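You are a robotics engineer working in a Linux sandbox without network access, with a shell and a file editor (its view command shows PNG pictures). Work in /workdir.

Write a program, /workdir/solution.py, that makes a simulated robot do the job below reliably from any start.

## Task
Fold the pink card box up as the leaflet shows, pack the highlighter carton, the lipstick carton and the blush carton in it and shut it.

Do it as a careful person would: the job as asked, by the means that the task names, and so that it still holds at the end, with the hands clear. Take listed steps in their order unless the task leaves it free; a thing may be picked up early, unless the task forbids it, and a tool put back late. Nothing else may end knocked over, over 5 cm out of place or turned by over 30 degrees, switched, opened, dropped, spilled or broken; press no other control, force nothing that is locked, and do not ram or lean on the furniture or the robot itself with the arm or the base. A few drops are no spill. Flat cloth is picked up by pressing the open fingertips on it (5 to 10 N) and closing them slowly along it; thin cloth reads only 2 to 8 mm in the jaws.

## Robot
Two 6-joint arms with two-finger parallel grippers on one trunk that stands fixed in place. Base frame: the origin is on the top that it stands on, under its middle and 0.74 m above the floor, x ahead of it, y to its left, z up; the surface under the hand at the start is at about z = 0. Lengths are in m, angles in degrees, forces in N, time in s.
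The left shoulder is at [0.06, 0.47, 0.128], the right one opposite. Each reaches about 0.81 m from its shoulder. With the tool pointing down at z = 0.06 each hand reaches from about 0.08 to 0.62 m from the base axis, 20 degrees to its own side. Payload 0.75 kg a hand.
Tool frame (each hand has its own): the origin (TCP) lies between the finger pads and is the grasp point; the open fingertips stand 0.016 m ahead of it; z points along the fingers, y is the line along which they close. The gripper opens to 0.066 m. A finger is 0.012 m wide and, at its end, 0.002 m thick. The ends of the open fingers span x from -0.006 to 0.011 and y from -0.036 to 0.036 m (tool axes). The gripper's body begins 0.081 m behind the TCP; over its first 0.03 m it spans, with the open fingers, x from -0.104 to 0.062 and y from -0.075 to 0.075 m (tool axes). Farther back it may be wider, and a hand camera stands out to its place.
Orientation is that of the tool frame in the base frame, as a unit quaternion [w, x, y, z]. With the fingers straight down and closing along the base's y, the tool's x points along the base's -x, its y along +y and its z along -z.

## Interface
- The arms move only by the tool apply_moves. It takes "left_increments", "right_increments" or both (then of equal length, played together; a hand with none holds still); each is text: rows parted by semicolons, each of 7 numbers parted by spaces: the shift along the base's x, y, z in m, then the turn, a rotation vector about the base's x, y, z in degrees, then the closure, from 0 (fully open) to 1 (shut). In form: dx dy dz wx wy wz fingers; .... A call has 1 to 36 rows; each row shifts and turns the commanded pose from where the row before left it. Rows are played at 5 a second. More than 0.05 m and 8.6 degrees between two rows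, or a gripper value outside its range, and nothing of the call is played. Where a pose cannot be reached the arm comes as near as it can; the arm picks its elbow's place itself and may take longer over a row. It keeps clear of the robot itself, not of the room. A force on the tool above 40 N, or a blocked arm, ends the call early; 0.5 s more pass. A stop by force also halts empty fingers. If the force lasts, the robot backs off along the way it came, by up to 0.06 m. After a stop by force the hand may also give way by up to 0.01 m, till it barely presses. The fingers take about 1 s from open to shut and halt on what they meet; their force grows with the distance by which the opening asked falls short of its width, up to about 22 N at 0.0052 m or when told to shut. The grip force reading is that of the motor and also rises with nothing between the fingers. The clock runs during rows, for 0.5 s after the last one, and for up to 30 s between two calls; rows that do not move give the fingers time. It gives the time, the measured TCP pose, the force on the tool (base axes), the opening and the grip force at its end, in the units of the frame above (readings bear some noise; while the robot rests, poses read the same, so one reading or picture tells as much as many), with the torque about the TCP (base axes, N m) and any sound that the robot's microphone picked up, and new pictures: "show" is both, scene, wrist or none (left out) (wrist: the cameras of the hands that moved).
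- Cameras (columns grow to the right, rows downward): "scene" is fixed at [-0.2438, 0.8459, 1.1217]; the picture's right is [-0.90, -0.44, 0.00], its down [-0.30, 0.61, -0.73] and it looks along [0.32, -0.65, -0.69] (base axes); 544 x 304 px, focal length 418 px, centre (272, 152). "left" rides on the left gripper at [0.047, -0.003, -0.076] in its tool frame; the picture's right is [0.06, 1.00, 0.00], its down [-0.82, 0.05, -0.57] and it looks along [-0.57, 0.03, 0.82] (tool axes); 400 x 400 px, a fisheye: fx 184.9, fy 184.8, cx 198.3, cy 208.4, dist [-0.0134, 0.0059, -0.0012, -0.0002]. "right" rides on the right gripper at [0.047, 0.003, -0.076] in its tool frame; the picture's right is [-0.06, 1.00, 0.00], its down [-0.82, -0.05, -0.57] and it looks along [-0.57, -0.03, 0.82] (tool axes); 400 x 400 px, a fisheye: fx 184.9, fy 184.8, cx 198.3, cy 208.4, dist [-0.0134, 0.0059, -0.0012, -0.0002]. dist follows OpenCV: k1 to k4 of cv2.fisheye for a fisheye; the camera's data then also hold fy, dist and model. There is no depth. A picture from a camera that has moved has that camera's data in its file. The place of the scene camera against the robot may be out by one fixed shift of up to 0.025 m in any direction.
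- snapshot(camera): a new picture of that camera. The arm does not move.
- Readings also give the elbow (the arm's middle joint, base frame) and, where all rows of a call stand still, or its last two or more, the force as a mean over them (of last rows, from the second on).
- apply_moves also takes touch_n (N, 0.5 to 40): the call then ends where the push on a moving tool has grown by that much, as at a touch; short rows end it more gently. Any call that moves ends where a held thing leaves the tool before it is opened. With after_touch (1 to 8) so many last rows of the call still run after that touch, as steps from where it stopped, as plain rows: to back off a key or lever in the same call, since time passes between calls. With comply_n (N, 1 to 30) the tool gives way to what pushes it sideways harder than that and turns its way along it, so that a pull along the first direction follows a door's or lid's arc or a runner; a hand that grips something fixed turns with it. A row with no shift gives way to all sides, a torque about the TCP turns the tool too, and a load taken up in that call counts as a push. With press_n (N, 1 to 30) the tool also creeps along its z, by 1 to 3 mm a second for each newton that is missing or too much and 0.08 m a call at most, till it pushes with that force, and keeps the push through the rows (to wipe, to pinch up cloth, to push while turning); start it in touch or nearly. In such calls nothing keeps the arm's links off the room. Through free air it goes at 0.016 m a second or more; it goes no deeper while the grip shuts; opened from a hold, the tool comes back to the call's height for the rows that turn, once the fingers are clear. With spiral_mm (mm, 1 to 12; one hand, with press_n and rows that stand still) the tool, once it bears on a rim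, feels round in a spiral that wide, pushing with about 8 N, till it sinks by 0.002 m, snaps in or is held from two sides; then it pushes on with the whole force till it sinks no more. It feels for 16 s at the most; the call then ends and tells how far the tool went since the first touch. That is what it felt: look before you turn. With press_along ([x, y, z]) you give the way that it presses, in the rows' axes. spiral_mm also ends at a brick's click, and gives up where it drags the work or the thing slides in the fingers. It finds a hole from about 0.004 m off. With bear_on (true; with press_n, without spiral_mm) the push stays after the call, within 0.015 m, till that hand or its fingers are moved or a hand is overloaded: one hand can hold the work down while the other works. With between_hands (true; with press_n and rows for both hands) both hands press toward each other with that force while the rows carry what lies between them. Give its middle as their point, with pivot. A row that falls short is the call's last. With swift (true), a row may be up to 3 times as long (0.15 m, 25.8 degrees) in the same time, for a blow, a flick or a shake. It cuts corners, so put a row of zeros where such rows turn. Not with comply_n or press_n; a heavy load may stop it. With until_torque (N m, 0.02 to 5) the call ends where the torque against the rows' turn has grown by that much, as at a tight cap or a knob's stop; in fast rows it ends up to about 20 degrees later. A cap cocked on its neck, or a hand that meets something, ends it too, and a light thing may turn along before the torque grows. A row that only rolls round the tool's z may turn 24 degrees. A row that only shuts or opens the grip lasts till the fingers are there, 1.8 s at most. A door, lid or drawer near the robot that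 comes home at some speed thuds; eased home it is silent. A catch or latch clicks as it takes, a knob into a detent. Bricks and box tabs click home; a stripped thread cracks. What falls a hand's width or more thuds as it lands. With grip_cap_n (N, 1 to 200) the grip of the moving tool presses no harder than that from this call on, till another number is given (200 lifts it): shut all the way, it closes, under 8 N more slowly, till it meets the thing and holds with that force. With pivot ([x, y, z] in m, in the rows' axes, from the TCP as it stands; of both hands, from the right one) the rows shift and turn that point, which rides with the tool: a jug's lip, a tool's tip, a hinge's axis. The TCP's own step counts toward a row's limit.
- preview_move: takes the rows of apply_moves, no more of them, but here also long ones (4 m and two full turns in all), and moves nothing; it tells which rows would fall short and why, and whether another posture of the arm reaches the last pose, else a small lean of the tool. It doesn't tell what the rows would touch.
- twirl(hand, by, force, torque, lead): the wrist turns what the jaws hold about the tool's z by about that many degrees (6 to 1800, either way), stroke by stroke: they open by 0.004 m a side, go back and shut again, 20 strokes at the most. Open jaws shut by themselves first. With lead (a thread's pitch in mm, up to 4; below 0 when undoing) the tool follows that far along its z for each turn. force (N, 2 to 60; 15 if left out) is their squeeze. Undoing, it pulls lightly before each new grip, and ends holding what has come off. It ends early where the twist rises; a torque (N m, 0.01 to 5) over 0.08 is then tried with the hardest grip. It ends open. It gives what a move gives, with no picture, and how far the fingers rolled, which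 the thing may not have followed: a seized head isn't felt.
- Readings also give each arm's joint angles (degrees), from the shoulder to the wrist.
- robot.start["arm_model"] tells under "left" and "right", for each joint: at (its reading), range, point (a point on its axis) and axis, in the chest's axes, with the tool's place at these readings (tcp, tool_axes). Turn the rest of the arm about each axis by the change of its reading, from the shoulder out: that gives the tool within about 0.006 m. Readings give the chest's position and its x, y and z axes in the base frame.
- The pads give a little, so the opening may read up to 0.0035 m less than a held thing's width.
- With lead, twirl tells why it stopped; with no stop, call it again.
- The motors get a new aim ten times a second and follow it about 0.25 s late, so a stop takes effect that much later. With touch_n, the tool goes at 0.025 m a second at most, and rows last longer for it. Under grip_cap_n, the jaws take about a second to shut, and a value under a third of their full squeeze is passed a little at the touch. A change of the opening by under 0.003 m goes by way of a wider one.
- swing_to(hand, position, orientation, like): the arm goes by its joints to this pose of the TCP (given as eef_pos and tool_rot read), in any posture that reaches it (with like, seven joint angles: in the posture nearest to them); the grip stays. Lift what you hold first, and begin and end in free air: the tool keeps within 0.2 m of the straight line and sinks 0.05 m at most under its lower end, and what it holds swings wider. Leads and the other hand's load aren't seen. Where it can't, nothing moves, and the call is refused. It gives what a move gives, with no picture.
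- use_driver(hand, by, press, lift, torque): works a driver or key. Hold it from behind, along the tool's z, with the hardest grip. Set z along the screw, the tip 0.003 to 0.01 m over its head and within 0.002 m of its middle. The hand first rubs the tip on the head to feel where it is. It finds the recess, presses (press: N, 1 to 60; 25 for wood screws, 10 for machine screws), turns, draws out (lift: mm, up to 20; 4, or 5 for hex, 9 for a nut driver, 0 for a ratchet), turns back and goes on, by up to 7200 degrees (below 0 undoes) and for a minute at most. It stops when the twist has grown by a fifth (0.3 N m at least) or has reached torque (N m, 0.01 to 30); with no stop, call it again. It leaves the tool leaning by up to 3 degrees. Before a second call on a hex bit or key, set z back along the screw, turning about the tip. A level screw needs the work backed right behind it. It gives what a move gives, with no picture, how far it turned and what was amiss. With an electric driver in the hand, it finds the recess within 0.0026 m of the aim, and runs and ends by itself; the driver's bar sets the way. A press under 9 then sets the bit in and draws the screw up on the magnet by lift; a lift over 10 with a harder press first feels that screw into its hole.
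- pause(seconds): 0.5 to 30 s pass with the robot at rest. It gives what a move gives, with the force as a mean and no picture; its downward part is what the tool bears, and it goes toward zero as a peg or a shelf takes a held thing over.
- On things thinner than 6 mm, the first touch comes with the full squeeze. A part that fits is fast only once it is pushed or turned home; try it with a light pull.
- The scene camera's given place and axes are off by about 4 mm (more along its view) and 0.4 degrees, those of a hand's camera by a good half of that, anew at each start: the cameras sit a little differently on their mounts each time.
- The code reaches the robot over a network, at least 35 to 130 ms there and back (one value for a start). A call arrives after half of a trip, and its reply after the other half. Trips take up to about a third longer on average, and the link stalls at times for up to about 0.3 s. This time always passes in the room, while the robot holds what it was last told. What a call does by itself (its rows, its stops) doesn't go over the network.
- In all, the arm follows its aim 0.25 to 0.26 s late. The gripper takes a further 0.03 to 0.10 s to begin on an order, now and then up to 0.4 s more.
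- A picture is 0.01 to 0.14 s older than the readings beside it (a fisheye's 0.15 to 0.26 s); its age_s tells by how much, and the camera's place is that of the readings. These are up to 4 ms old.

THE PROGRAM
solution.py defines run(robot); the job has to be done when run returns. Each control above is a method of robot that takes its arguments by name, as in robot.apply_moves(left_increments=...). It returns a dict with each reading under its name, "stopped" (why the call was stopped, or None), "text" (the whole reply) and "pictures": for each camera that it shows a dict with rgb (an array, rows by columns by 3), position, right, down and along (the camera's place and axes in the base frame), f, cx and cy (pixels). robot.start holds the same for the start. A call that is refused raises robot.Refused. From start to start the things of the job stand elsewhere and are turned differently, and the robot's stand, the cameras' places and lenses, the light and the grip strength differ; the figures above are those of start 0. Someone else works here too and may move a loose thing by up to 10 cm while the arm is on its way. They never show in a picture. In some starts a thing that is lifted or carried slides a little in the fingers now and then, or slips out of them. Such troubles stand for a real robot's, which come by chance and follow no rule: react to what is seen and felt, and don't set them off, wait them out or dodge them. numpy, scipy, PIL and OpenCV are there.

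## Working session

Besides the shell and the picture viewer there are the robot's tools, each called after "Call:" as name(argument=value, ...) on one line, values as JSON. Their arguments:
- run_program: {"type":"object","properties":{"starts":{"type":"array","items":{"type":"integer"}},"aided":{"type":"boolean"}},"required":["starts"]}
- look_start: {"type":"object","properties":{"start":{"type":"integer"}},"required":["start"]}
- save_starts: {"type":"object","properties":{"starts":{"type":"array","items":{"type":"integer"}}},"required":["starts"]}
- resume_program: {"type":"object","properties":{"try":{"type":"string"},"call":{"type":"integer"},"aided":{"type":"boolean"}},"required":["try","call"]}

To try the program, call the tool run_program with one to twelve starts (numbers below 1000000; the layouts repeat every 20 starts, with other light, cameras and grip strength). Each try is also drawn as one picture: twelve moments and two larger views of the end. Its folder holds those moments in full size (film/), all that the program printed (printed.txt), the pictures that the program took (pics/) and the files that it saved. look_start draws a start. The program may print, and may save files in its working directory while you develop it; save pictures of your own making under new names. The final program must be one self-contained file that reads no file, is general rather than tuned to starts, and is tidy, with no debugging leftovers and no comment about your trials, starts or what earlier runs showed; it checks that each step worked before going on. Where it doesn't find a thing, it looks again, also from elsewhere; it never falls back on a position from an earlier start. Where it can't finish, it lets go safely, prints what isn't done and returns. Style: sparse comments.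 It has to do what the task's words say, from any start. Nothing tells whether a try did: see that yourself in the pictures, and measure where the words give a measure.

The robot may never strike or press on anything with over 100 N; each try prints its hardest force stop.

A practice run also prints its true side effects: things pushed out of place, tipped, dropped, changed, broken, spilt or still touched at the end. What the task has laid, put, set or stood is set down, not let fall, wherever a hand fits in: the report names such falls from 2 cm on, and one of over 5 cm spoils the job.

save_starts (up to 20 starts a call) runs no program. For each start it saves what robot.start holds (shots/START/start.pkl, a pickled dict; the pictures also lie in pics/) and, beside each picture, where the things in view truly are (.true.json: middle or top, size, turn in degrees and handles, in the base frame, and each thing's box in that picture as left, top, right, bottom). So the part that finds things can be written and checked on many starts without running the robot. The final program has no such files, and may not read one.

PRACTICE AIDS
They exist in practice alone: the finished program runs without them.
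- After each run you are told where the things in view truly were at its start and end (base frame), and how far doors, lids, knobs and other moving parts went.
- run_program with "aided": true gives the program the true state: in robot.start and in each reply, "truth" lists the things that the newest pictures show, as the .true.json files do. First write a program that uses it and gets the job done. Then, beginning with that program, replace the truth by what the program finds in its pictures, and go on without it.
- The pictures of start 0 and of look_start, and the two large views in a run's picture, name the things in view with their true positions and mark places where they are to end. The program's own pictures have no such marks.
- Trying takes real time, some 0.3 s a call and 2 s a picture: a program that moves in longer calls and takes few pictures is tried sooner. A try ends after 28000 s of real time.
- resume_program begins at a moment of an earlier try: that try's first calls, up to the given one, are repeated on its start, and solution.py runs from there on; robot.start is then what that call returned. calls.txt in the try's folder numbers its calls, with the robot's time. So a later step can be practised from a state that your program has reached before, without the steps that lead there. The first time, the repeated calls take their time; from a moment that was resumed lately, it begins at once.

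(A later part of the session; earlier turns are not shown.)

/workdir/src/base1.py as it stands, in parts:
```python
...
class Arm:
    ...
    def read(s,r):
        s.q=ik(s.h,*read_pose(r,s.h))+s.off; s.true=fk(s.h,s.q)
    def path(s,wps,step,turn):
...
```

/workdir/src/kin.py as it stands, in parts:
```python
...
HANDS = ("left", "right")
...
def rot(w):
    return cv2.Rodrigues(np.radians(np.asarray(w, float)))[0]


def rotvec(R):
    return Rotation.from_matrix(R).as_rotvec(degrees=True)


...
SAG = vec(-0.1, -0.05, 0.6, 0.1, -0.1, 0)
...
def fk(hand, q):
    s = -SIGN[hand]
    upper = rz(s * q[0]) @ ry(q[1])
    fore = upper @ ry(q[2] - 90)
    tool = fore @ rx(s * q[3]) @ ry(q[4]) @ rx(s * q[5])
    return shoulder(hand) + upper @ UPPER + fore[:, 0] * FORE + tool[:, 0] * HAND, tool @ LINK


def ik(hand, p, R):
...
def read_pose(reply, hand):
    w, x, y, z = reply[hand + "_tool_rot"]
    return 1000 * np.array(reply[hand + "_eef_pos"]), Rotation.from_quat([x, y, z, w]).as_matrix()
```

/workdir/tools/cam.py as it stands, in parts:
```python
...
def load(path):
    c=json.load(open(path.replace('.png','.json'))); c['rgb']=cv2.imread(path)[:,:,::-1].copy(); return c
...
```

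```bash
cd /workdir && sed -i "s/grep -v '^====='/grep -v -e '^=====' -e '^\$'/" pr && ./pr 0 200
```

```text
runs/009_start2
#0 start t=0 |l [127.2 526.5 254.7] e[-0. 0. 0.] F[0 0 -1] o66.1 |r [252.2 -382.5 260.1] e[0. -0. -0.] F[0 0 0] o66.1  T box 192 -33 1 -8/0
#1 go t=4 |l [-1.1 155.6 15.7] e[-1.1 0.6 0.7] F[-2 5 0] o66.1 |r [-0.8 -77.7 26. ] e[-0.8 -2.7 1. ] F[0 -5 0] o66.1  
#2 hold t=6 |l [-1.3 154.6 0.2] e[-1.3 -0.4 0.2] F[1 -1 1] o66.1 |r [-2.1 -73.3 4.5] e[-2.1 1.7 5.5] F[-1 -3 13] o65.8  T box 193 -32 1 -8/0
#3 push t=7 |l [-0.5 147.8 0.2] e[-0.5 1.8 0.2] F[-4 7 4] o66.1  
#4 push t=9 |l [-0.3 145.2 0.9] e[-0.3 9.2 0.9] F[-9 19 12] o65.8  T box 193 -32 1 -8/0 ls=1
#5 lift t=10 |l [-0.2 145. 1.2] e[-0.2 9. -0.6] F[-5 14 0] o66.1  
    1.2
#6 lift t=10 |l [-0.1 144.9 1.1] e[-0.1 8.9 -1.4] F[-3 10 0] o66.1  
    1.2
#7 lift t=11 |l [-0.1 144.8 1.3] e[-0.1 8.9 -2.8] F[-2 9 -3] o66.1  
    1.4
#8 lift t=12 |l [0. 144.8 1.6] e[0. 9.2 -4.8] F[-3 7 -3] o66.1  T box 193 -32 1 -8/0 ls=2
    1.8
#9 lift t=13 |l [-0. 144.8 3.6] e[-0. 9.5 -5. ] F[-3 8 -5] o66.1  T box 193 -32 1 -8/0 ls=4
    3.7
#10 lift t=14 |l [0.2 144.7 5.4] e[0.2 10.2 -7. ] F[-2 7 -6] o66.1  T box 193 -32 1 -8/0 ls=6
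    5.6
#11 lift t=15 |l [-1.6 136.7 14. ] e[-1.6 3.3 -2. ] F[0 0 -3] o66.1  T box 193 -32 1 -8/0
    -0.0
#12 go t=16 |l [0.9 155.4 26.6] e[0.9 0.4 1.6] F[4 -6 -1] o66.1  T box 194 -32 1 -8/0
#13 hold t=17 |l [0.1 155.5 1.5] e[0.1 0.5 1.5] F[1 -1 2] o66.1 |r [-1.8 -73.2 4.4] e[-1.8 1.8 5.4] F[-1 -3 15] o65.8  
#14 push t=19 |l [0.4 150.9 0.5] e[0.4 4.9 0.5] F[-3 6 1] o66.1  
#15 push t=20 |l [1.8 144.9 0.6] e[1.8 13.9 0.6] F[-9 21 14] o66.1  
#16 lift t=21 |l [2. 144.7 0.6] e[2. 13.7 -1.1] F[-4 17 8] o66.1  
    -0.0
#17 lift t=22 |l [2.5 144.6 0.7] e[2.5 13.6 -1.7] F[-3 13 1] o66.1  T box 194 -32 1 -9/0
    -0.0
#18 lift t=23 |l [3. 144.3 0.5] e[3. 13.4 -3.3] F[-3 12 -2] o66.1  
    0.0
#19 lift t=23 |l [3.3 144.4 0.6] e[3.3 13.7 -5.2] F[-2 11 -2] o66.1  
    0.2
#20 lift t=24 |l [3. 144.3 1.3] e[3. 13.9 -6.5] F[-1 9 -4] o66.1  T box 194 -32 1 -9/0 ls=1
    0.7
#21 go t=26 |l [1.3 154.2 27.6] e[1.3 -0.8 2.6] F[1 -1 2] o66.1  
#22 hold t=28 |l [1.2 154.1 2.4] e[1.2 -0.9 2.4] F[1 -1 3] o66.1 |r [-1.3 -73.4 4.4] e[-1.3 1.6 5.4] F[-1 -5 15] o65.8  
#23 push t=29 |l [2.6 147.8 2.3] e[2.6 1.8 2.3] F[-3 6 5] o65.8  
#24 push t=30 |l [3. 144.8 2. ] e[3. 7.8 2. ] F[-12 28 20] o65.0  
#25 lift t=31 |l [2.9 144.6 2.4] e[2.9 7.6 0.6] F[-7 18 6] o66.1  
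    1.1
#26 lift t=32 |l [2.8 144.6 2.4] e[2.8 7.6 -0.1] F[-4 15 2] o66.1  
    1.1
#27 lift t=33 |l [3. 144.5 2.4] e[3. 7.6 -1.7] F[-4 14 1] o66.1  T box 195 -32 1 -9/0 ls=1
    1.1
#28 lift t=34 |l [2.9 144.5 2.5] e[2.9 7.9 -4. ] F[-2 9 -5] o66.1  
    1.1
#29 lift t=34 |l [2.9 144.3 4. ] e[2.9 8. -4.8] F[-1 10 -6] o66.1  T box 195 -32 1 -9/0 ls=3
    3.0
#30 lift t=35 |l [2.9 144.2 7.2] e[2.9 8.7 -5.5] F[-1 11 -6] o66.1  T box 195 -33 1 -9/0 ls=6
    6.5
#31 lift t=36 |l [2.6 143.7 10.9] e[2.6 9.4 -5.5] F[-2 12 -5] o66.1  T box 195 -33 1 -9/0 ls=10
    10.5
#32 lift t=38 |l [3.2 142.2 16. ] e[3.2 11.2 -7.5] F[-3 15 -4] o66.1  T box 195 -33 1 -9/0 ls=16
    16.3
#33 lift t=39 |l [4.2 138.7 24.6] e[4.2 12.2 -5.3] F[-7 21 1] o66.1  T box 195 -33 1 -9/0 ls=26
    26.4
#34 lift t=40 |l [4.3 124.8 42.4] e[4.3 3.9 6.9] F[-3 14 8] o65.5  T box 195 -33 1 -9/0 ls=51
    51.0
#35 snap t=40 ['taken'] 
#36 off t=41 |l [-0.1 132.5 52.7] e[-0.1 -1.3 1.9] F[4 -3 -3] o66.1  T box 195 -33 1 -9/0 ls=22
#37 wait t=44 |l [-0.5 132.8 52.6] e[-0.5 -1. 1.8] F[3 -4 -3] o66.1  
#38 wait t=47 |l [-0.7 132.8 52.4] e[-0.7 -1. 1.6] F[3 -3 -3] o66.1  
#39 wait t=50 |l [-0.9 133. 52.5] e[-0.9 -0.8 1.7] F[2 -3 -3] o66.1  
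#40 under t=54 |l [-2. 137.1 2.3] e[-2. 0.1 0.6] F[-3 3 2] o0.0  
#41 fold t=56 |l [-2.4 108.3 36.4] e[-2.4 2.6 -2.2] F[-2 5 -2] o0.0  T box 195 -33 3 -9/1 ls=67 rs=1
#42 back t=58 |l [0.2 130.9 5.5] e[0.2 -0.9 1. ] F[1 -1 4] o0.0  T box 195 -33 1 -9/0 ls=31 rs=1
#43 wait t=62 |l [-0.5 131.4 4.5] e[-0.5 -0.5 0. ] F[0 -1 2] o0.0  T box 195 -32 1 -9/0 ls=31 rs=1
#44 fold t=64 |l [0.1 95.3 39.4] e[0.1 3.3 -1.6] F[-3 7 2] o0.0  T box 195 -32 1 -9/0 ls=89 rs=1
#45 back t=67 |l [-0.8 131.5 6. ] e[-0.8 -0.3 1.5] F[0 -1 2] o0.0  T box 195 -32 1 -9/0 ls=43 rs=1
#46 wait t=71 |l [-1.3 132.1 5.5] e[-1.3 0.2 1. ] F[0 0 2] o0.0  
#47 fold t=74 |l [0.2 79.1 41.7] e[0.2 2.5 -1.6] F[-3 6 1] o0.0  T box 195 -32 1 -9/0 ls=111 rs=1
#48 back t=77 |l [-0.6 131.4 6.3] e[-0.6 -0.4 1.9] F[0 -1 3] o0.0  T box 195 -32 1 -9/0 ls=55 rs=1
#49 wait t=80 |l [-1.4 132. 5.1] e[-1.4 0.1 0.6] F[0 -1 2] o0.0  T box 196 -32 1 -9/0 ls=55 rs=1
#50 fold t=84 |l [-0.9 61.4 38.3] e[-0.9 1.6 -1. ] F[-3 5 2] o0.0  T box 196 -32 1 -9/0 ls=132 rs=1
#51 back t=88 |l [0.1 130.7 7.4] e[0.1 -1.2 2.9] F[2 -1 2] o0.0  T box 196 -32 1 -9/0 ls=66 rs=1
#52 wait t=92 |l [-0.5 131. 6.3] e[-0.5 -0.8 1.8] F[0 -1 2] o0.0  
#53 snap t=92 ['taken'] 
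#54 snap t=92 ['taken'] 
```

```bash
cd /workdir
cat > tools/kp.py <<'E'
import sys,pickle,numpy as np
sys.path.insert(0,'/workdir/src')
from kin import *
np.set_printoptions(precision=2,suppress=True,linewidth=200)
def jac(h,q):
    p,R=fk(h,q); J=np.zeros((6,6))
    for i in range(6):
        d=np.zeros(6); d[i]=1e-3; p2,R2=fk(h,q+d); J[:3,i]=(p2-p)/1000/np.radians(1e-3); J[3:,i]=rotvec(R2@R.T)/1e-3
    return J
for h in HANDS:
    D=[];T=[]
    for run in sys.argv[1:]:
        for r in pickle.load(open(run+'/log.pkl','rb'))[1:]:
            if r['stopped'] or r['tag'].startswith('snap'): continue
            q=ik(h,*read_pose(r,h)); qc=ik(h,*r['cmd'][h])
            W=np.r_[r[h+'_contact_force'],r[h+'_torque']]
            D.append(q-qc); T.append(jac(h,q).T@W)
    D=np.array(D);T=np.array(T)
    for i in range(6):
        A=np.c_[np.radians(D[:,i]),np.ones(len(D))]; k=np.linalg.lstsq(A,T[:,i],rcond=None)[0]
        print(h,i,'kp %.1f'%k[0],'zero at %.2f deg'%np.degrees(-k[1]/k[0]),'res %.3f'%np.std(A@k-T[:,i]),'range',D[:,i].min().round(2),D[:,i].max().round(2))
E
python3 tools/kp.py runs/007_start2 runs/008_start2 runs/009_start2
```

```text
left 0 kp 57.3 zero at 0.60 deg res 0.384 range -1.97 0.95
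left 1 kp 109.3 zero at -0.53 deg res 1.066 range -2.0 1.32
left 2 kp 206.0 zero at 0.54 deg res 0.969 range -0.24 2.04
left 3 kp 1.1 zero at 11.73 deg res 0.475 range -2.81 0.55
left 4 kp 57.2 zero at -1.02 deg res 0.732 range -1.9 1.78
left 5 kp -0.6 zero at 3.11 deg res 0.052 range 0.09 3.55
right 0 kp 41.3 zero at -0.00 deg res 0.221 range -0.45 -0.11
right 1 kp 289.7 zero at -0.65 deg res 0.838 range -2.4 -0.9
right 2 kp 257.8 zero at 0.93 deg res 0.335 range 0.08 1.41
right 3 kp 22.1 zero at 0.90 deg res 0.098 range 0.08 1.19
right 4 kp 38.1 zero at -0.45 deg res 0.330 range -0.37 0.45
right 5 kp 2.6 zero at -1.09 deg res 0.041 range -1.16 0.35
```

```bash
cd /workdir && cat >> tools/kp.py <<'E'
print()
for h in HANDS:
    S=[]
    for run in sys.argv[1:]:
        for r in pickle.load(open(run+'/log.pkl','rb'))[1:]:
            if r['stopped'] or r['tag'].startswith('snap'): continue
            q=ik(h,*read_pose(r,h)); qc=ik(h,*r['cmd'][h])
            S.append((jac(h,q),q-qc,np.r_[r[h+'_contact_force'],r[h+'_torque']],run[5:8]+' %d '%r['n']+r['tag']))
    for mode in ('inv','f3','ls','damp'):
        def res(x):
            o=[]
            for J,d,W,_ in S:
                t=x[:6]*np.radians(d-x[6:12])
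                if mode=='inv': F=np.linalg.solve(J.T,t)[:3]
                if mode=='f3': F=np.linalg.solve(J[:3,:3].T,t[:3])
                if mode=='ls': F=np.linalg.lstsq(J[:3].T,t,rcond=None)[0]
                if mode=='damp': F=(np.linalg.solve(J@J.T+x[12]**2*np.eye(6),J@t))[:3]
                o.append(F-W[:3])
            return np.r_[np.concatenate(o),x[6:12]*0.3,(x[:6]/[43,265,227,78,37,10.4]-1)*0.3]
        s=least_squares(res,np.r_[43,265,227,78,37,10.4,SAG,0.03]); print(h,mode,s.x,np.std(s.fun))
    if h=='left':
        for J,d,W,t in S:
            if t.startswith('009') and int(t.split()[1])<42: print(t,d,W)
E
python3 tools/kp.py runs/007_start2 runs/008_start2 runs/009_start2 | tail -n +13
```

```text
left inv [ 75.26  88.62 146.58  -3.3   32.95  -8.78   0.56  -0.94   0.13  -3.26  -1.47   4.28   0.03] 2.9344487418143577
left f3 [ 68.75  93.95 170.1   78.    37.    10.4    0.46  -0.54   0.45   0.    -0.     0.     0.03] 2.9574961894620704
left ls [ 82.38 115.17 177.44  14.48 148.5   10.4   -0.05  -0.37   0.6    7.1   -0.45   0.     0.03] 2.309799259106493
left damp [ 74.9   87.64 145.21  -3.6   32.26  -8.49   0.57  -0.94   0.13  -2.79  -1.49   4.45  -0.  ] 2.93480898146753
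009 1 go [ 0.24 -0.58  0.74 -1.18  0.74  1.08] [-1.6   5.1   0.4   0.09  0.1   0.  ]
009 2 hold [ 0.32 -0.49 -0.06 -1.18  0.6   1.14] [ 1.   -1.2   1.2   0.1   0.08  0.01]
009 3 push [ 0.12 -0.51  0.74 -1.16  0.44  1.06] [-2.6   7.    3.8   0.05  0.01  0.01]
009 4 push [-0.35 -0.88  1.32 -1.06  1.34  0.5 ] [-5.8  20.2  11.6  -0.31  0.14 -0.09]
009 5 lift [-0.33 -0.08  1.25 -1.09  1.25  0.66] [-2.8  14.3   0.5  -0.07  0.03  0.05]
009 6 lift [-0.33  0.17  1.4  -1.16  0.94  0.93] [-1.8  10.2  -0.4   0.15  0.09  0.03]
009 7 lift [-0.28  0.8   1.4  -1.32  0.8   1.42] [-1.    9.1  -3.    0.06  0.07  0.05]
009 8 lift [-0.31  1.01  1.56 -1.28  0.47  1.38] [-1.7   7.7  -3.4  -0.04  0.    0.08]
009 9 lift [-0.33  1.14  1.41 -1.22  0.74  1.33] [-1.4   8.6  -4.6  -0.03  0.01  0.06]
009 10 lift [-0.38  1.32  1.57 -1.21  0.5   1.28] [-0.6   7.4  -6.   -0.07  0.02  0.04]
009 11 lift [ 0.29  0.91  1.01 -1.1   0.39  1.08] [ 0.5   0.   -3.2   0.12 -0.06 -0.01]
009 12 go [ 0.72  0.58 -0.24 -2.38  0.62  2.6 ] [ 2.7  -6.   -0.8   0.1   0.01 -0.02]
009 13 hold [ 0.5  -0.89  0.13 -1.68  0.28  2.21] [ 1.   -0.7   1.8   0.12 -0.02 -0.02]
009 14 push [-0.23 -0.99  1.25 -1.34  0.2   1.55] [-2.3   6.6   1.1  -0.09  0.04  0.03]
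009 15 push [-0.99 -1.17  1.44 -1.83  1.78  1.92] [-5.9  22.3  13.6   0.72 -0.04  0.12]
009 16 lift [-1.   -0.37  1.47 -1.74  1.54  1.57] [-1.8  17.8   8.2   0.67  0.07  0.02]
009 17 lift [-0.99 -0.06  1.47 -1.86  1.4   1.65] [-1.3  13.8   0.7   0.3   0.02  0.  ]
009 18 lift [-0.98  0.58  1.5  -1.93  1.11  1.54] [-1.   12.   -2.    0.35  0.18 -0.02]
009 19 lift [-0.97  0.77  1.68 -1.99  0.7   1.53] [-0.3  11.   -2.4   0.11 -0.01  0.08]
009 20 lift [-0.96  0.86  1.85 -1.91  0.45  1.34] [ 0.8   9.4  -4.1   0.08  0.    0.06]
009 21 go [ 0.55 -1.44 -0.04 -0.52 -1.6   1.56] [ 1.2  -1.4   2.5   0.08 -0.03  0.  ]
009 22 hold [ 0.6  -1.45  0.2   0.35 -1.53  1.21] [ 0.8  -0.8   3.2   0.18 -0.05 -0.01]
009 23 push [-0.24 -1.62  1.3   0.55 -1.08  0.53] [-2.5   6.1   4.9   0.03  0.   -0.05]
009 24 push [-1.29 -1.92  2.04 -0.08 -0.55  0.76] [-8.2  29.6  20.3   0.92  0.17 -0.21]
009 25 lift [-1.09 -0.7   1.77 -0.09 -1.07  1.16] [-4.3  18.3   6.5   0.51  0.16 -0.05]
009 26 lift [-0.96 -0.57  1.64 -0.36 -1.46  1.52] [-1.9  15.2   2.    0.39  0.1  -0.1 ]
009 27 lift [-0.91 -0.29  1.66 -0.04 -1.45  0.96] [-1.8  13.9   0.6   0.36  0.07 -0.05]
009 28 lift [-0.81  0.02  1.58 -0.03 -1.7   0.87] [-0.4   9.2  -5.4   0.15  0.08 -0.05]
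009 29 lift [-0.8   0.14  1.64  0.17 -1.67  0.47] [ 0.5   9.6  -6.1   0.16  0.07 -0.05]
009 30 lift [-0.87  0.15  1.6  -0.25 -1.82  0.93] [ 0.3  10.6  -6.4   0.2   0.08 -0.07]
009 31 lift [-0.96  0.1   1.7  -0.4  -1.71  1.11] [-0.1  11.8  -4.9   0.27  0.12 -0.08]
009 32 lift [-1.15  0.23  1.89 -0.44 -1.8   0.9 ] [-0.4  15.7  -4.    0.39  0.11 -0.11]
009 33 lift [-1.39 -0.24  1.96 -0.95 -1.79  1.47] [-3.8  21.9   1.3   0.61  0.21 -0.17]
009 34 lift [-0.72 -1.19  1.33 -0.13 -1.11  1.48] [-1.3  14.5   8.1   0.46  0.12 -0.24]
009 36 off [ 0.93 -0.15  0.15  0.36 -1.9   0.62] [ 3.4  -3.8  -2.7   0.05 -0.01  0.1 ]
009 37 wait [ 0.92 -0.19  0.24  0.34 -1.84  0.5 ] [ 2.2  -3.6  -3.    0.08 -0.04  0.12]
009 38 wait [ 0.95 -0.18  0.28  0.43 -1.85  0.41] [ 2.3  -3.5  -2.4   0.02 -0.05  0.08]
009 39 wait [ 0.95 -0.24  0.33  0.43 -1.86  0.42] [ 1.6  -2.5  -2.1   0.05 -0.03  0.08]
009 40 under [ 0.48 -1.32  1.29 -0.29 -1.11  0.72] [-2.7   3.4   2.2  -0.03  0.03 -0.14]
009 41 fold [ 0.26 -0.39  1.53 -0.71 -1.01  0.97] [-1.6   5.1  -2.   -0.01  0.08 -0.04]
right inv [ 36.19 270.73 186.04  49.58  -6.07   0.45   3.19  -0.63   1.04   5.27   0.18  -0.03   0.03] 1.4551008562026322
right f3 [ 62.63 265.9  159.65  78.    37.    10.4   -0.19  -0.51   1.29   0.    -0.     0.     0.03] 1.6315221069657535
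right ls [ 97.08 184.74 413.92  64.81 202.12  10.4   -2.81   6.22  -5.12   5.27  21.74   0.     0.03] 1.2197246514098805
right damp [157.51 548.5  341.47 600.63   3.21  33.03   4.29  -1.44  -0.23  11.86   0.1   -0.42   0.26] 1.2858243939318421
```

```bash
cd /workdir && cat > tools/kp2.py <<'E'
import sys,pickle,numpy as np
sys.path.insert(0,'/workdir/src')
from kin import *
np.set_printoptions(precision=2,suppress=True,linewidth=200)
def jac(h,q):
    p,R=fk(h,q); J=np.zeros((6,6))
    for i in range(6):
        d=np.zeros(6); d[i]=1e-3; p2,R2=fk(h,q+d); J[:3,i]=(p2-p)/1000/np.radians(1e-3); J[3:,i]=rotvec(R2@R.T)/1e-3
    return J
for h in HANDS:
    S=[]
    for run in sys.argv[1:]:
        L=pickle.load(open(run+'/log.pkl','rb'))
        print(run,L[0][h+'_eef_pos'],L[0][h+'_tool_rot'],L[0][h+'_joint angles'])
        for r in L[1:]:
            if r['stopped']: break
            if r['tag'].startswith('snap'): continue
            q=ik(h,*read_pose(r,h))
            S.append((jac(h,q),q,r['cmd'][h],np.r_[r[h+'_contact_force'],r[h+'_torque']],run[5:8]+' %d '%r['n']+r['tag']))
    def res(x):
        o=[]
        for J,q,c,W,_ in S:
            qc=ik(h,c[0]+x[12:15],rot(x[15:18])@c[1]) if mode=='base' else ik(h,c[0]+x[12:15],c[1]@rot(x[15:18]))
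            o.append((x[:6]*np.radians(q-qc-x[6:12])-J.T@W)/[.2,.2,.2,.08,.08,.03])
        return np.r_[np.concatenate(o),x[6:12]*1,(x[:6]/[43,265,227,78,37,10.4]-1)*0.5,x[12:15]/10,x[15:18]]
    for mode in ('base','tool'):
        s=least_squares(res,np.r_[43,265,227,78,37,10.4,SAG,np.zeros(6)]); print(h,mode,s.x,np.std(s.fun[:-18].reshape(-1,6),0))
E
python3 tools/kp2.py runs/007_start2 runs/008_start2 runs/009_start2 runs/006_start2
```

```text
runs/007_start2 [0.396, 0.47, 0.2698] [-0.009, 0.0, 1.0, 0.001] [0.1, -3.3, 0.0, 85.9, -0.1, 98.4, 0.0]
runs/008_start2 [0.396, 0.47, 0.2698] [-0.009, 0.0, 1.0, 0.001] [0.1, -3.3, 0.0, 85.9, -0.1, 98.4, 0.0]
runs/009_start2 [0.396, 0.47, 0.2698] [-0.009, 0.0, 1.0, 0.001] [0.1, -3.3, 0.0, 85.9, -0.1, 98.4, 0.0]
runs/006_start2 [0.396, 0.47, 0.2698] [-0.009, 0.0, 1.0, 0.001] [0.1, -3.3, 0.0, 85.9, -0.1, 98.4, 0.0]
left base [ -0.11   0.16  -6.45  -0.14  10.11  -0.    -2.59  -0.18  -9.77  -1.94  -4.27   0.08 -13.72 138.21  41.93   2.49 -14.11  -2.  ] [2.95 6.25 8.32 4.24 7.9  1.41]
left tool [   0.      0.31   -2.64    0.58   10.49   -0.      0.05   -1.37   -1.96   15.44   -2.37    0.08 -129.24  159.57  -29.6    -9.2     7.94   -0.08] [3.07 6.23 8.38 4.06 7.8  1.41]
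runs/007_start2 [0.3939, -0.4491, 0.2757] [-0.007, -0.001, 1.0, -0.002] [3.6, -3.6, 0.0, 85.2, -0.1, 99.3, 3.5]
runs/008_start2 [0.3939, -0.4491, 0.2757] [-0.007, -0.001, 1.0, -0.002] [3.6, -3.6, 0.0, 85.2, -0.1, 99.3, 3.5]
runs/009_start2 [0.3939, -0.4491, 0.2757] [-0.007, -0.001, 1.0, -0.002] [3.6, -3.6, 0.0, 85.2, -0.1, 99.3, 3.5]
runs/006_start2 [0.3939, -0.4491, 0.2757] [-0.007, -0.001, 1.0, -0.002] [3.6, -3.6, 0.0, 85.2, -0.1, 99.3, 3.5]
right base [  0.03  -6.59  56.23  14.55  -0.45  -0.     0.2  -17.16  10.76   2.39   9.24   0.06 -91.27 -34.6  215.63   9.52  -0.91  10.3 ] [1.13 6.37 1.26 1.31 3.06 1.21]
right tool [   0.02   -5.91   53.37   13.49   -0.5    -0.      0.17  -11.68    2.46    5.58    2.89    0.07  -54.09 -100.77  211.5     2.39   -7.85    0.07] [1.12 6.37 1.26 1.32 3.06 1.22]
```

```bash
cd /workdir && python3 - <<'E'
s=open('tools/kp2.py').read()
s=s.replace("o.append((x[:6]*np.radians(q-qc-x[6:12])-J.T@W)/[.2,.2,.2,.08,.08,.03])","o.append(q-qc-x[6:12]-x[:6]*(J.T@W))")
s=s.replace("x[6:12]*1,(x[:6]/[43,265,227,78,37,10.4]-1)*0.5,x[12:15]/10,x[15:18]]","x[6:12]*.5,(x[:6]-.3)*0.1,x[12:15]/100,x[15:18]/10]")
s=s.replace("np.r_[43,265,227,78,37,10.4,SAG,np.zeros(6)]","np.r_[np.full(6,.3),SAG,np.zeros(6)]").replace("        print(run,","        0 and print(run,")
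s+="""
    if h=='left':
        x=s.x
        for (J,q,c,W,t),e in zip(S,s.fun[:-18].reshape(-1,6)):
            if t[:3] in('009',): print(t,q-ik(h,c[0]+x[12:15],c[1]@rot(x[15:18]))-x[6:12],J.T@W)
"""
open('tools/kp2.py','w').write(s)
E
python3 tools/kp2.py runs/007_start2 runs/008_start2 runs/009_start2 runs/006_start2; cat tools/stiff.py | head -30
```

```text
import sys,glob; sys.path.insert(0,'/workdir/tools')
from flatfit import *
np.set_printoptions(precision=2)
def jac(h,q):
    p,R=fk(h,q); J=np.zeros((6,6))
    for i in range(6):
        p2,R2=fk(h,q+np.eye(6)[i]*0.01); J[:3,i]=(p2-p)/np.radians(0.01); J[3:,i]=rotvec(R2@R.T)/0.01
    return J
if __name__=='__main__':
  D=[]
  for f in sorted(glob.glob('runs/004*/log.pkl'))+['runs/003_start0/log.pkl']:
    L=pickle.load(open(f,'rb'))[:33]
    for r0,r in zip(L,L[1:]):
        for h in HANDS:
            if np.abs(r['cmd'][h][1]-r0['cmd'][h][1]).sum()+np.abs(r['cmd'][h][0]-r0['cmd'][h][0]).sum()<1e-4: continue
            q=ik(h,*pose(r,h)); qc=ik(h,*r['cmd'][h][:2]); tau=jac(h,q).T@np.r_[r[h+'_contact_force'],r[h+'_torque']]
            (p0,R0,_),(p1,R1,_)=r0['cmd'][h],r['cmd'][h]; v=qc-ik(h,p1+(p0-p1)*0.1,rot(rotvec(R0@R1.T)*0.1)@R1)
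            D.append((q-qc,tau,v,q))
  D=np.array(D)
  im=np.full((800,1500,3),255,np.uint8)
  for j in range(6):
    A=np.c_[np.radians(D[:,0,j]),np.ones(len(D))]; c=np.linalg.lstsq(A,D[:,1,j],rcond=None)[0]; print(j,'kp',c,'res',np.std(A@c-D[:,1,j]),'tau sd',D[:,1,j].std())
    for s in(1,-1):
        m=D[:,2,j]*s>0.3; print('    dir',s,m.sum(),'dq',D[m,0,j].mean().round(2),D[m,0,j].std().round(2),'tau',D[m,1,j].mean().round(2),D[m,1,j].std().round(2))Traceback (most recent call last):
  File "/workdir/tools/kp2.py", line 27, in <module>
    s=least_squares(res,np.r_[np.full(6,.3),SAG,np.zeros(6)]); print(h,mode,s.x,np.std(s.fun[:-18].reshape(-1,6),0))
    return func(*args, **kwargs)
    result = trf(vector_fun.fun, vector_fun.jac, x0, f0, J0, lb, ub, ftol, xtol,
                 gtol, max_nfev, x_scale, loss_function, tr_solver,
                 tr_options.copy(), verbose, callback=callback_wrapped)
    return trf_no_bounds(
        fun, jac, x0, f0, J0, ftol, xtol, gtol, max_nfev, x_scale,
        loss_function, tr_solver, tr_options, verbose, callback=callback)
    f_new = fun(x_new)
    self._update_fun()
    ~~~~~~~~~~~~~~~~^^
    self.f = self.fun_wrapped(xp_copy(self.x))
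             ~~~~~~~~~~~~~~~~^^^^^^^^^^^^^^^^^
    return np.atleast_1d(self.fun(x))
                         ~~~~~~~~^^^
    return self.f(x, *self.args, **self.kwargs)
           ~~~~~~^^^^^^^^^^^^^^^^^^^^^^^^^^^^^^
  File "/workdir/tools/kp2.py", line 24, in res
    o.append(q-qc-x[6:12]-x[:6]*(J.T@W))
             ~^~~
TypeError: unsupported operand type(s) for -: 'float' and 'NoneType'
```

```bash
cd /workdir && sed -i "s/            q=ik(h,\*read_pose(r,h))/            q=ik(h,*read_pose(r,h))\n            if norm(read_pose(r,h)[0]-r['cmd'][h][0])>40: print('skip',run,r['n']); break/" tools/kp2.py && python3 tools/kp2.py runs/007_start2 runs/008_start2 runs/009_start2
```

```text
left base [ 0.77  0.29  0.26  0.33  0.36 -1.08 -0.48  0.37  1.51  0.03 -0.32  0.31  0.02 -7.12  9.56 -0.82 -1.3  -0.26] [0.32 0.38 0.25 0.52 0.28 0.6 ]
left tool [ 0.78  0.32  0.24  0.42  0.37 -1.02  0.33 -0.08  1.05 -0.09 -0.16  0.02  3.84 -2.03  4.02  0.05 -1.1  -0.4 ] [0.33 0.39 0.24 0.51 0.28 0.57]
009 1 go [-0.17 -0.34  0.33  0.11  0.65 -0.12] [-0.17  0.47  1.94 -0.03  1.18  0.  ]
009 2 hold [-0.09 -0.2  -0.52  0.14  0.52 -0.12] [-0.21 -0.54 -0.73 -0.03 -0.18  0.01]
009 3 push [-0.28 -0.24  0.3   0.14  0.35 -0.17] [-0.06 -0.7   1.85 -0.03  1.52  0.01]
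009 4 push [-0.76 -0.62  0.88  0.24  1.24 -0.7 ] [-0.71 -2.78  4.51 -0.18  3.91 -0.09]
009 5 lift [-0.74  0.16  0.83  0.2   1.16 -0.54] [-1.13  1.33  5.07 -0.37  2.8   0.05]
009 6 lift [-0.73  0.41  0.98  0.14  0.84 -0.26] [-0.88  1.47  3.99 -0.31  2.2   0.03]
009 7 lift [-0.68  1.02  0.99 -0.03  0.7   0.23] [-1.04  2.32  4.07 -0.34  1.85  0.05]
009 8 lift [-0.71  1.23  1.15  0.01  0.37  0.2 ] [-0.59  2.26  3.67 -0.15  1.52  0.08]
009 9 lift [-0.73  1.36  1.01  0.06  0.64  0.16] [-0.82  2.84  4.24 -0.26  1.68  0.06]
009 10 lift [-0.78  1.53  1.18  0.06  0.4   0.14] [-0.93  3.23  4.04 -0.31  1.37  0.04]
009 11 lift [-0.11  1.11  0.63  0.16  0.29 -0.05] [-0.19  1.44  0.86 -0.17  0.07 -0.01]
009 12 go [ 0.28  0.84 -0.65 -0.87  0.71  0.94] [-0.07 -0.1  -2.05  0.06 -1.15 -0.02]
009 13 hold [ 0.06 -0.53 -0.35 -0.04  0.38  0.38] [-0.25 -0.74 -0.81 -0.09 -0.2  -0.02]
009 14 push [-0.66 -0.66  0.77  0.28  0.29 -0.22] [-0.17  0.21  2.27 -0.11  1.23  0.04]
009 15 push [-1.41 -0.86  0.97 -0.23  1.85  0.18] [-1.29 -2.65  5.43 -0.82  4.46  0.13]
009 16 lift [-1.42 -0.07  1.01 -0.14  1.61 -0.15] [-2.08 -1.01  4.73 -1.04  3.48  0.06]
009 17 lift [-1.41  0.23  1.01 -0.27  1.47 -0.08] [-1.64  1.36  4.99 -0.89  2.67  0.01]
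009 18 lift [-1.4   0.86  1.06 -0.34  1.18 -0.17] [-1.46  2.42  5.19 -0.76  2.56  0.03]
009 19 lift [-1.39  1.05  1.24 -0.41  0.77 -0.17] [-1.68  2.17  4.55 -0.77  2.02  0.08]
009 20 lift [-1.38  1.13  1.41 -0.34  0.52 -0.35] [-1.84  2.65  4.27 -0.81  1.68  0.06]
009 21 go [-0.02 -0.66 -0.75 -0.9  -0.37  0.64] [-0.2  -0.99 -1.28  0.35  0.2  -0.02]
009 22 hold [ 0.03 -0.59 -0.59 -0.21 -0.36  0.4 ] [-0.15 -1.17 -1.1   0.25  0.29 -0.03]
009 23 push [-0.79 -0.81  0.53 -0.01  0.11 -0.21] [-0.02 -1.25  1.08 -0.36  0.53 -0.02]
009 24 push [-1.83 -1.13  1.27 -0.64  0.65  0.05] [-1.54 -4.38  5.78 -1.62  1.04  0.13]
009 25 lift [-1.63  0.07  1.02 -0.63  0.12  0.45] [-1.3  -0.5   4.88 -1.17 -0.3   0.16]
009 26 lift [-1.49  0.18  0.9  -0.9  -0.27  0.81] [-1.63  0.72  4.45 -1.04 -0.9   0.07]
009 27 lift [-1.45  0.46  0.92 -0.57 -0.25  0.25] [-1.51  1.11  4.38 -1.   -1.02  0.07]
009 28 lift [-1.35  0.77  0.85 -0.55 -0.49  0.15] [-1.27  2.83  4.14 -0.91 -1.51  0.06]
009 29 lift [-1.34  0.87  0.91 -0.33 -0.46 -0.26] [-1.66  3.06  4.21 -0.88 -1.75  0.05]
009 30 lift [-1.4   0.88  0.88 -0.73 -0.6   0.18] [-1.73  3.26  4.66 -1.02 -1.83  0.05]
009 31 lift [-1.5   0.81  1.   -0.85 -0.49  0.35] [-1.76  2.84  4.78 -1.07 -1.66  0.09]
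009 32 lift [-1.68  0.91  1.21 -0.83 -0.55  0.12] [-2.25  2.79  5.76 -1.34 -1.81  0.07]
009 33 lift [-1.91  0.42  1.3  -1.29 -0.52  0.66] [-1.92  1.37  6.96 -1.75 -1.06  0.14]
009 34 lift [-1.24 -0.57  0.69 -0.42  0.17  0.66] [-1.55 -2.18  2.07 -0.61  0.23  0.03]
009 36 off [ 0.39  0.47 -0.45  0.21 -0.62 -0.36] [-0.79  0.87 -0.85  0.34 -0.74  0.05]
009 37 wait [ 0.38  0.43 -0.36  0.18 -0.56 -0.48] [-0.39  1.03 -0.44  0.19 -0.65  0.04]
009 38 wait [ 0.41  0.45 -0.33  0.27 -0.57 -0.57] [-0.41  0.74 -0.68  0.24 -0.54  0.  ]
009 39 wait [ 0.41  0.39 -0.27  0.27 -0.57 -0.56] [-0.3   0.71 -0.33  0.14 -0.46  0.02]
009 40 under [-0.05 -0.62  0.59 -0.13  0.06 -0.38] [ 0.58 -0.33  1.15 -0.35  0.5  -0.08]
009 41 fold [-0.23  0.13  0.95  0.13  0.13 -0.65] [-0.11  1.26  2.53 -0.49  0.16  0.03]
009 42 back [ 0.18 -0.4  -0.35  0.56 -0.22 -0.76] [ 0.   -1.58 -1.5   0.26  0.22 -0.04]
009 43 wait [ 0.2  -0.31 -0.29  0.5  -0.23 -0.72] [-0.07 -1.08 -1.    0.16  0.09 -0.06]
009 44 fold [-0.46 -0.66  0.82 -0.21  0.   -0.17] [-0.33 -0.08  2.14 -0.42  0.42  0.  ]
009 45 back [ 0.11 -0.55 -0.55 -1.23 -0.04  0.74] [ 0.13 -0.86 -0.87  0.15  0.13 -0.03]
009 46 wait [ 0.17 -0.59 -0.43 -1.23 -0.19  0.86] [ 0.08 -0.53 -0.72  0.1   0.04 -0.04]
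009 47 fold [-0.38 -0.58  0.69 -0.81  0.01  0.01] [ 0.24  0.08  2.08 -0.51  0.56 -0.13]
009 48 back [ 0.12 -0.61 -0.26  0.14 -0.06 -0.19] [ 0.06 -1.01 -0.88  0.12  0.13 -0.04]
009 49 wait [ 0.17 -0.5  -0.13  0.27 -0.11 -0.22] [-0.01 -0.95 -0.85  0.11  0.07 -0.06]
009 50 fold [-0.39 -0.51  0.56 -0.72  0.5   0.34] [ 0.28 -0.38  1.6  -0.33  0.61 -0.06]
009 51 back [ 0.04 -0.62 -0.7  -1.19  0.1   0.85] [-0.48 -0.92 -1.18  0.2  -0.2  -0.05]
009 52 wait [ 0.03 -0.47 -0.57 -0.76  0.17  0.49] [-0.02 -0.82 -0.6   0.08  0.1  -0.03]
right base [ 0.1   0.18  0.2   1.04  0.22  3.24 -0.36 -0.54 -0.12 -0.02 -0.82  0.18 -5.   -7.88 -3.82 -1.29  0.96  0.16] [0.08 0.15 0.07 0.16 0.2  0.34]
right tool [ 0.09  0.16  0.22  1.05  0.24  3.26 -0.2   0.03  0.45 -0.09 -0.23  0.01 -1.61 -1.57  3.6  -0.37 -0.38  0.36] [0.08 0.15 0.07 0.17 0.2  0.34]
```

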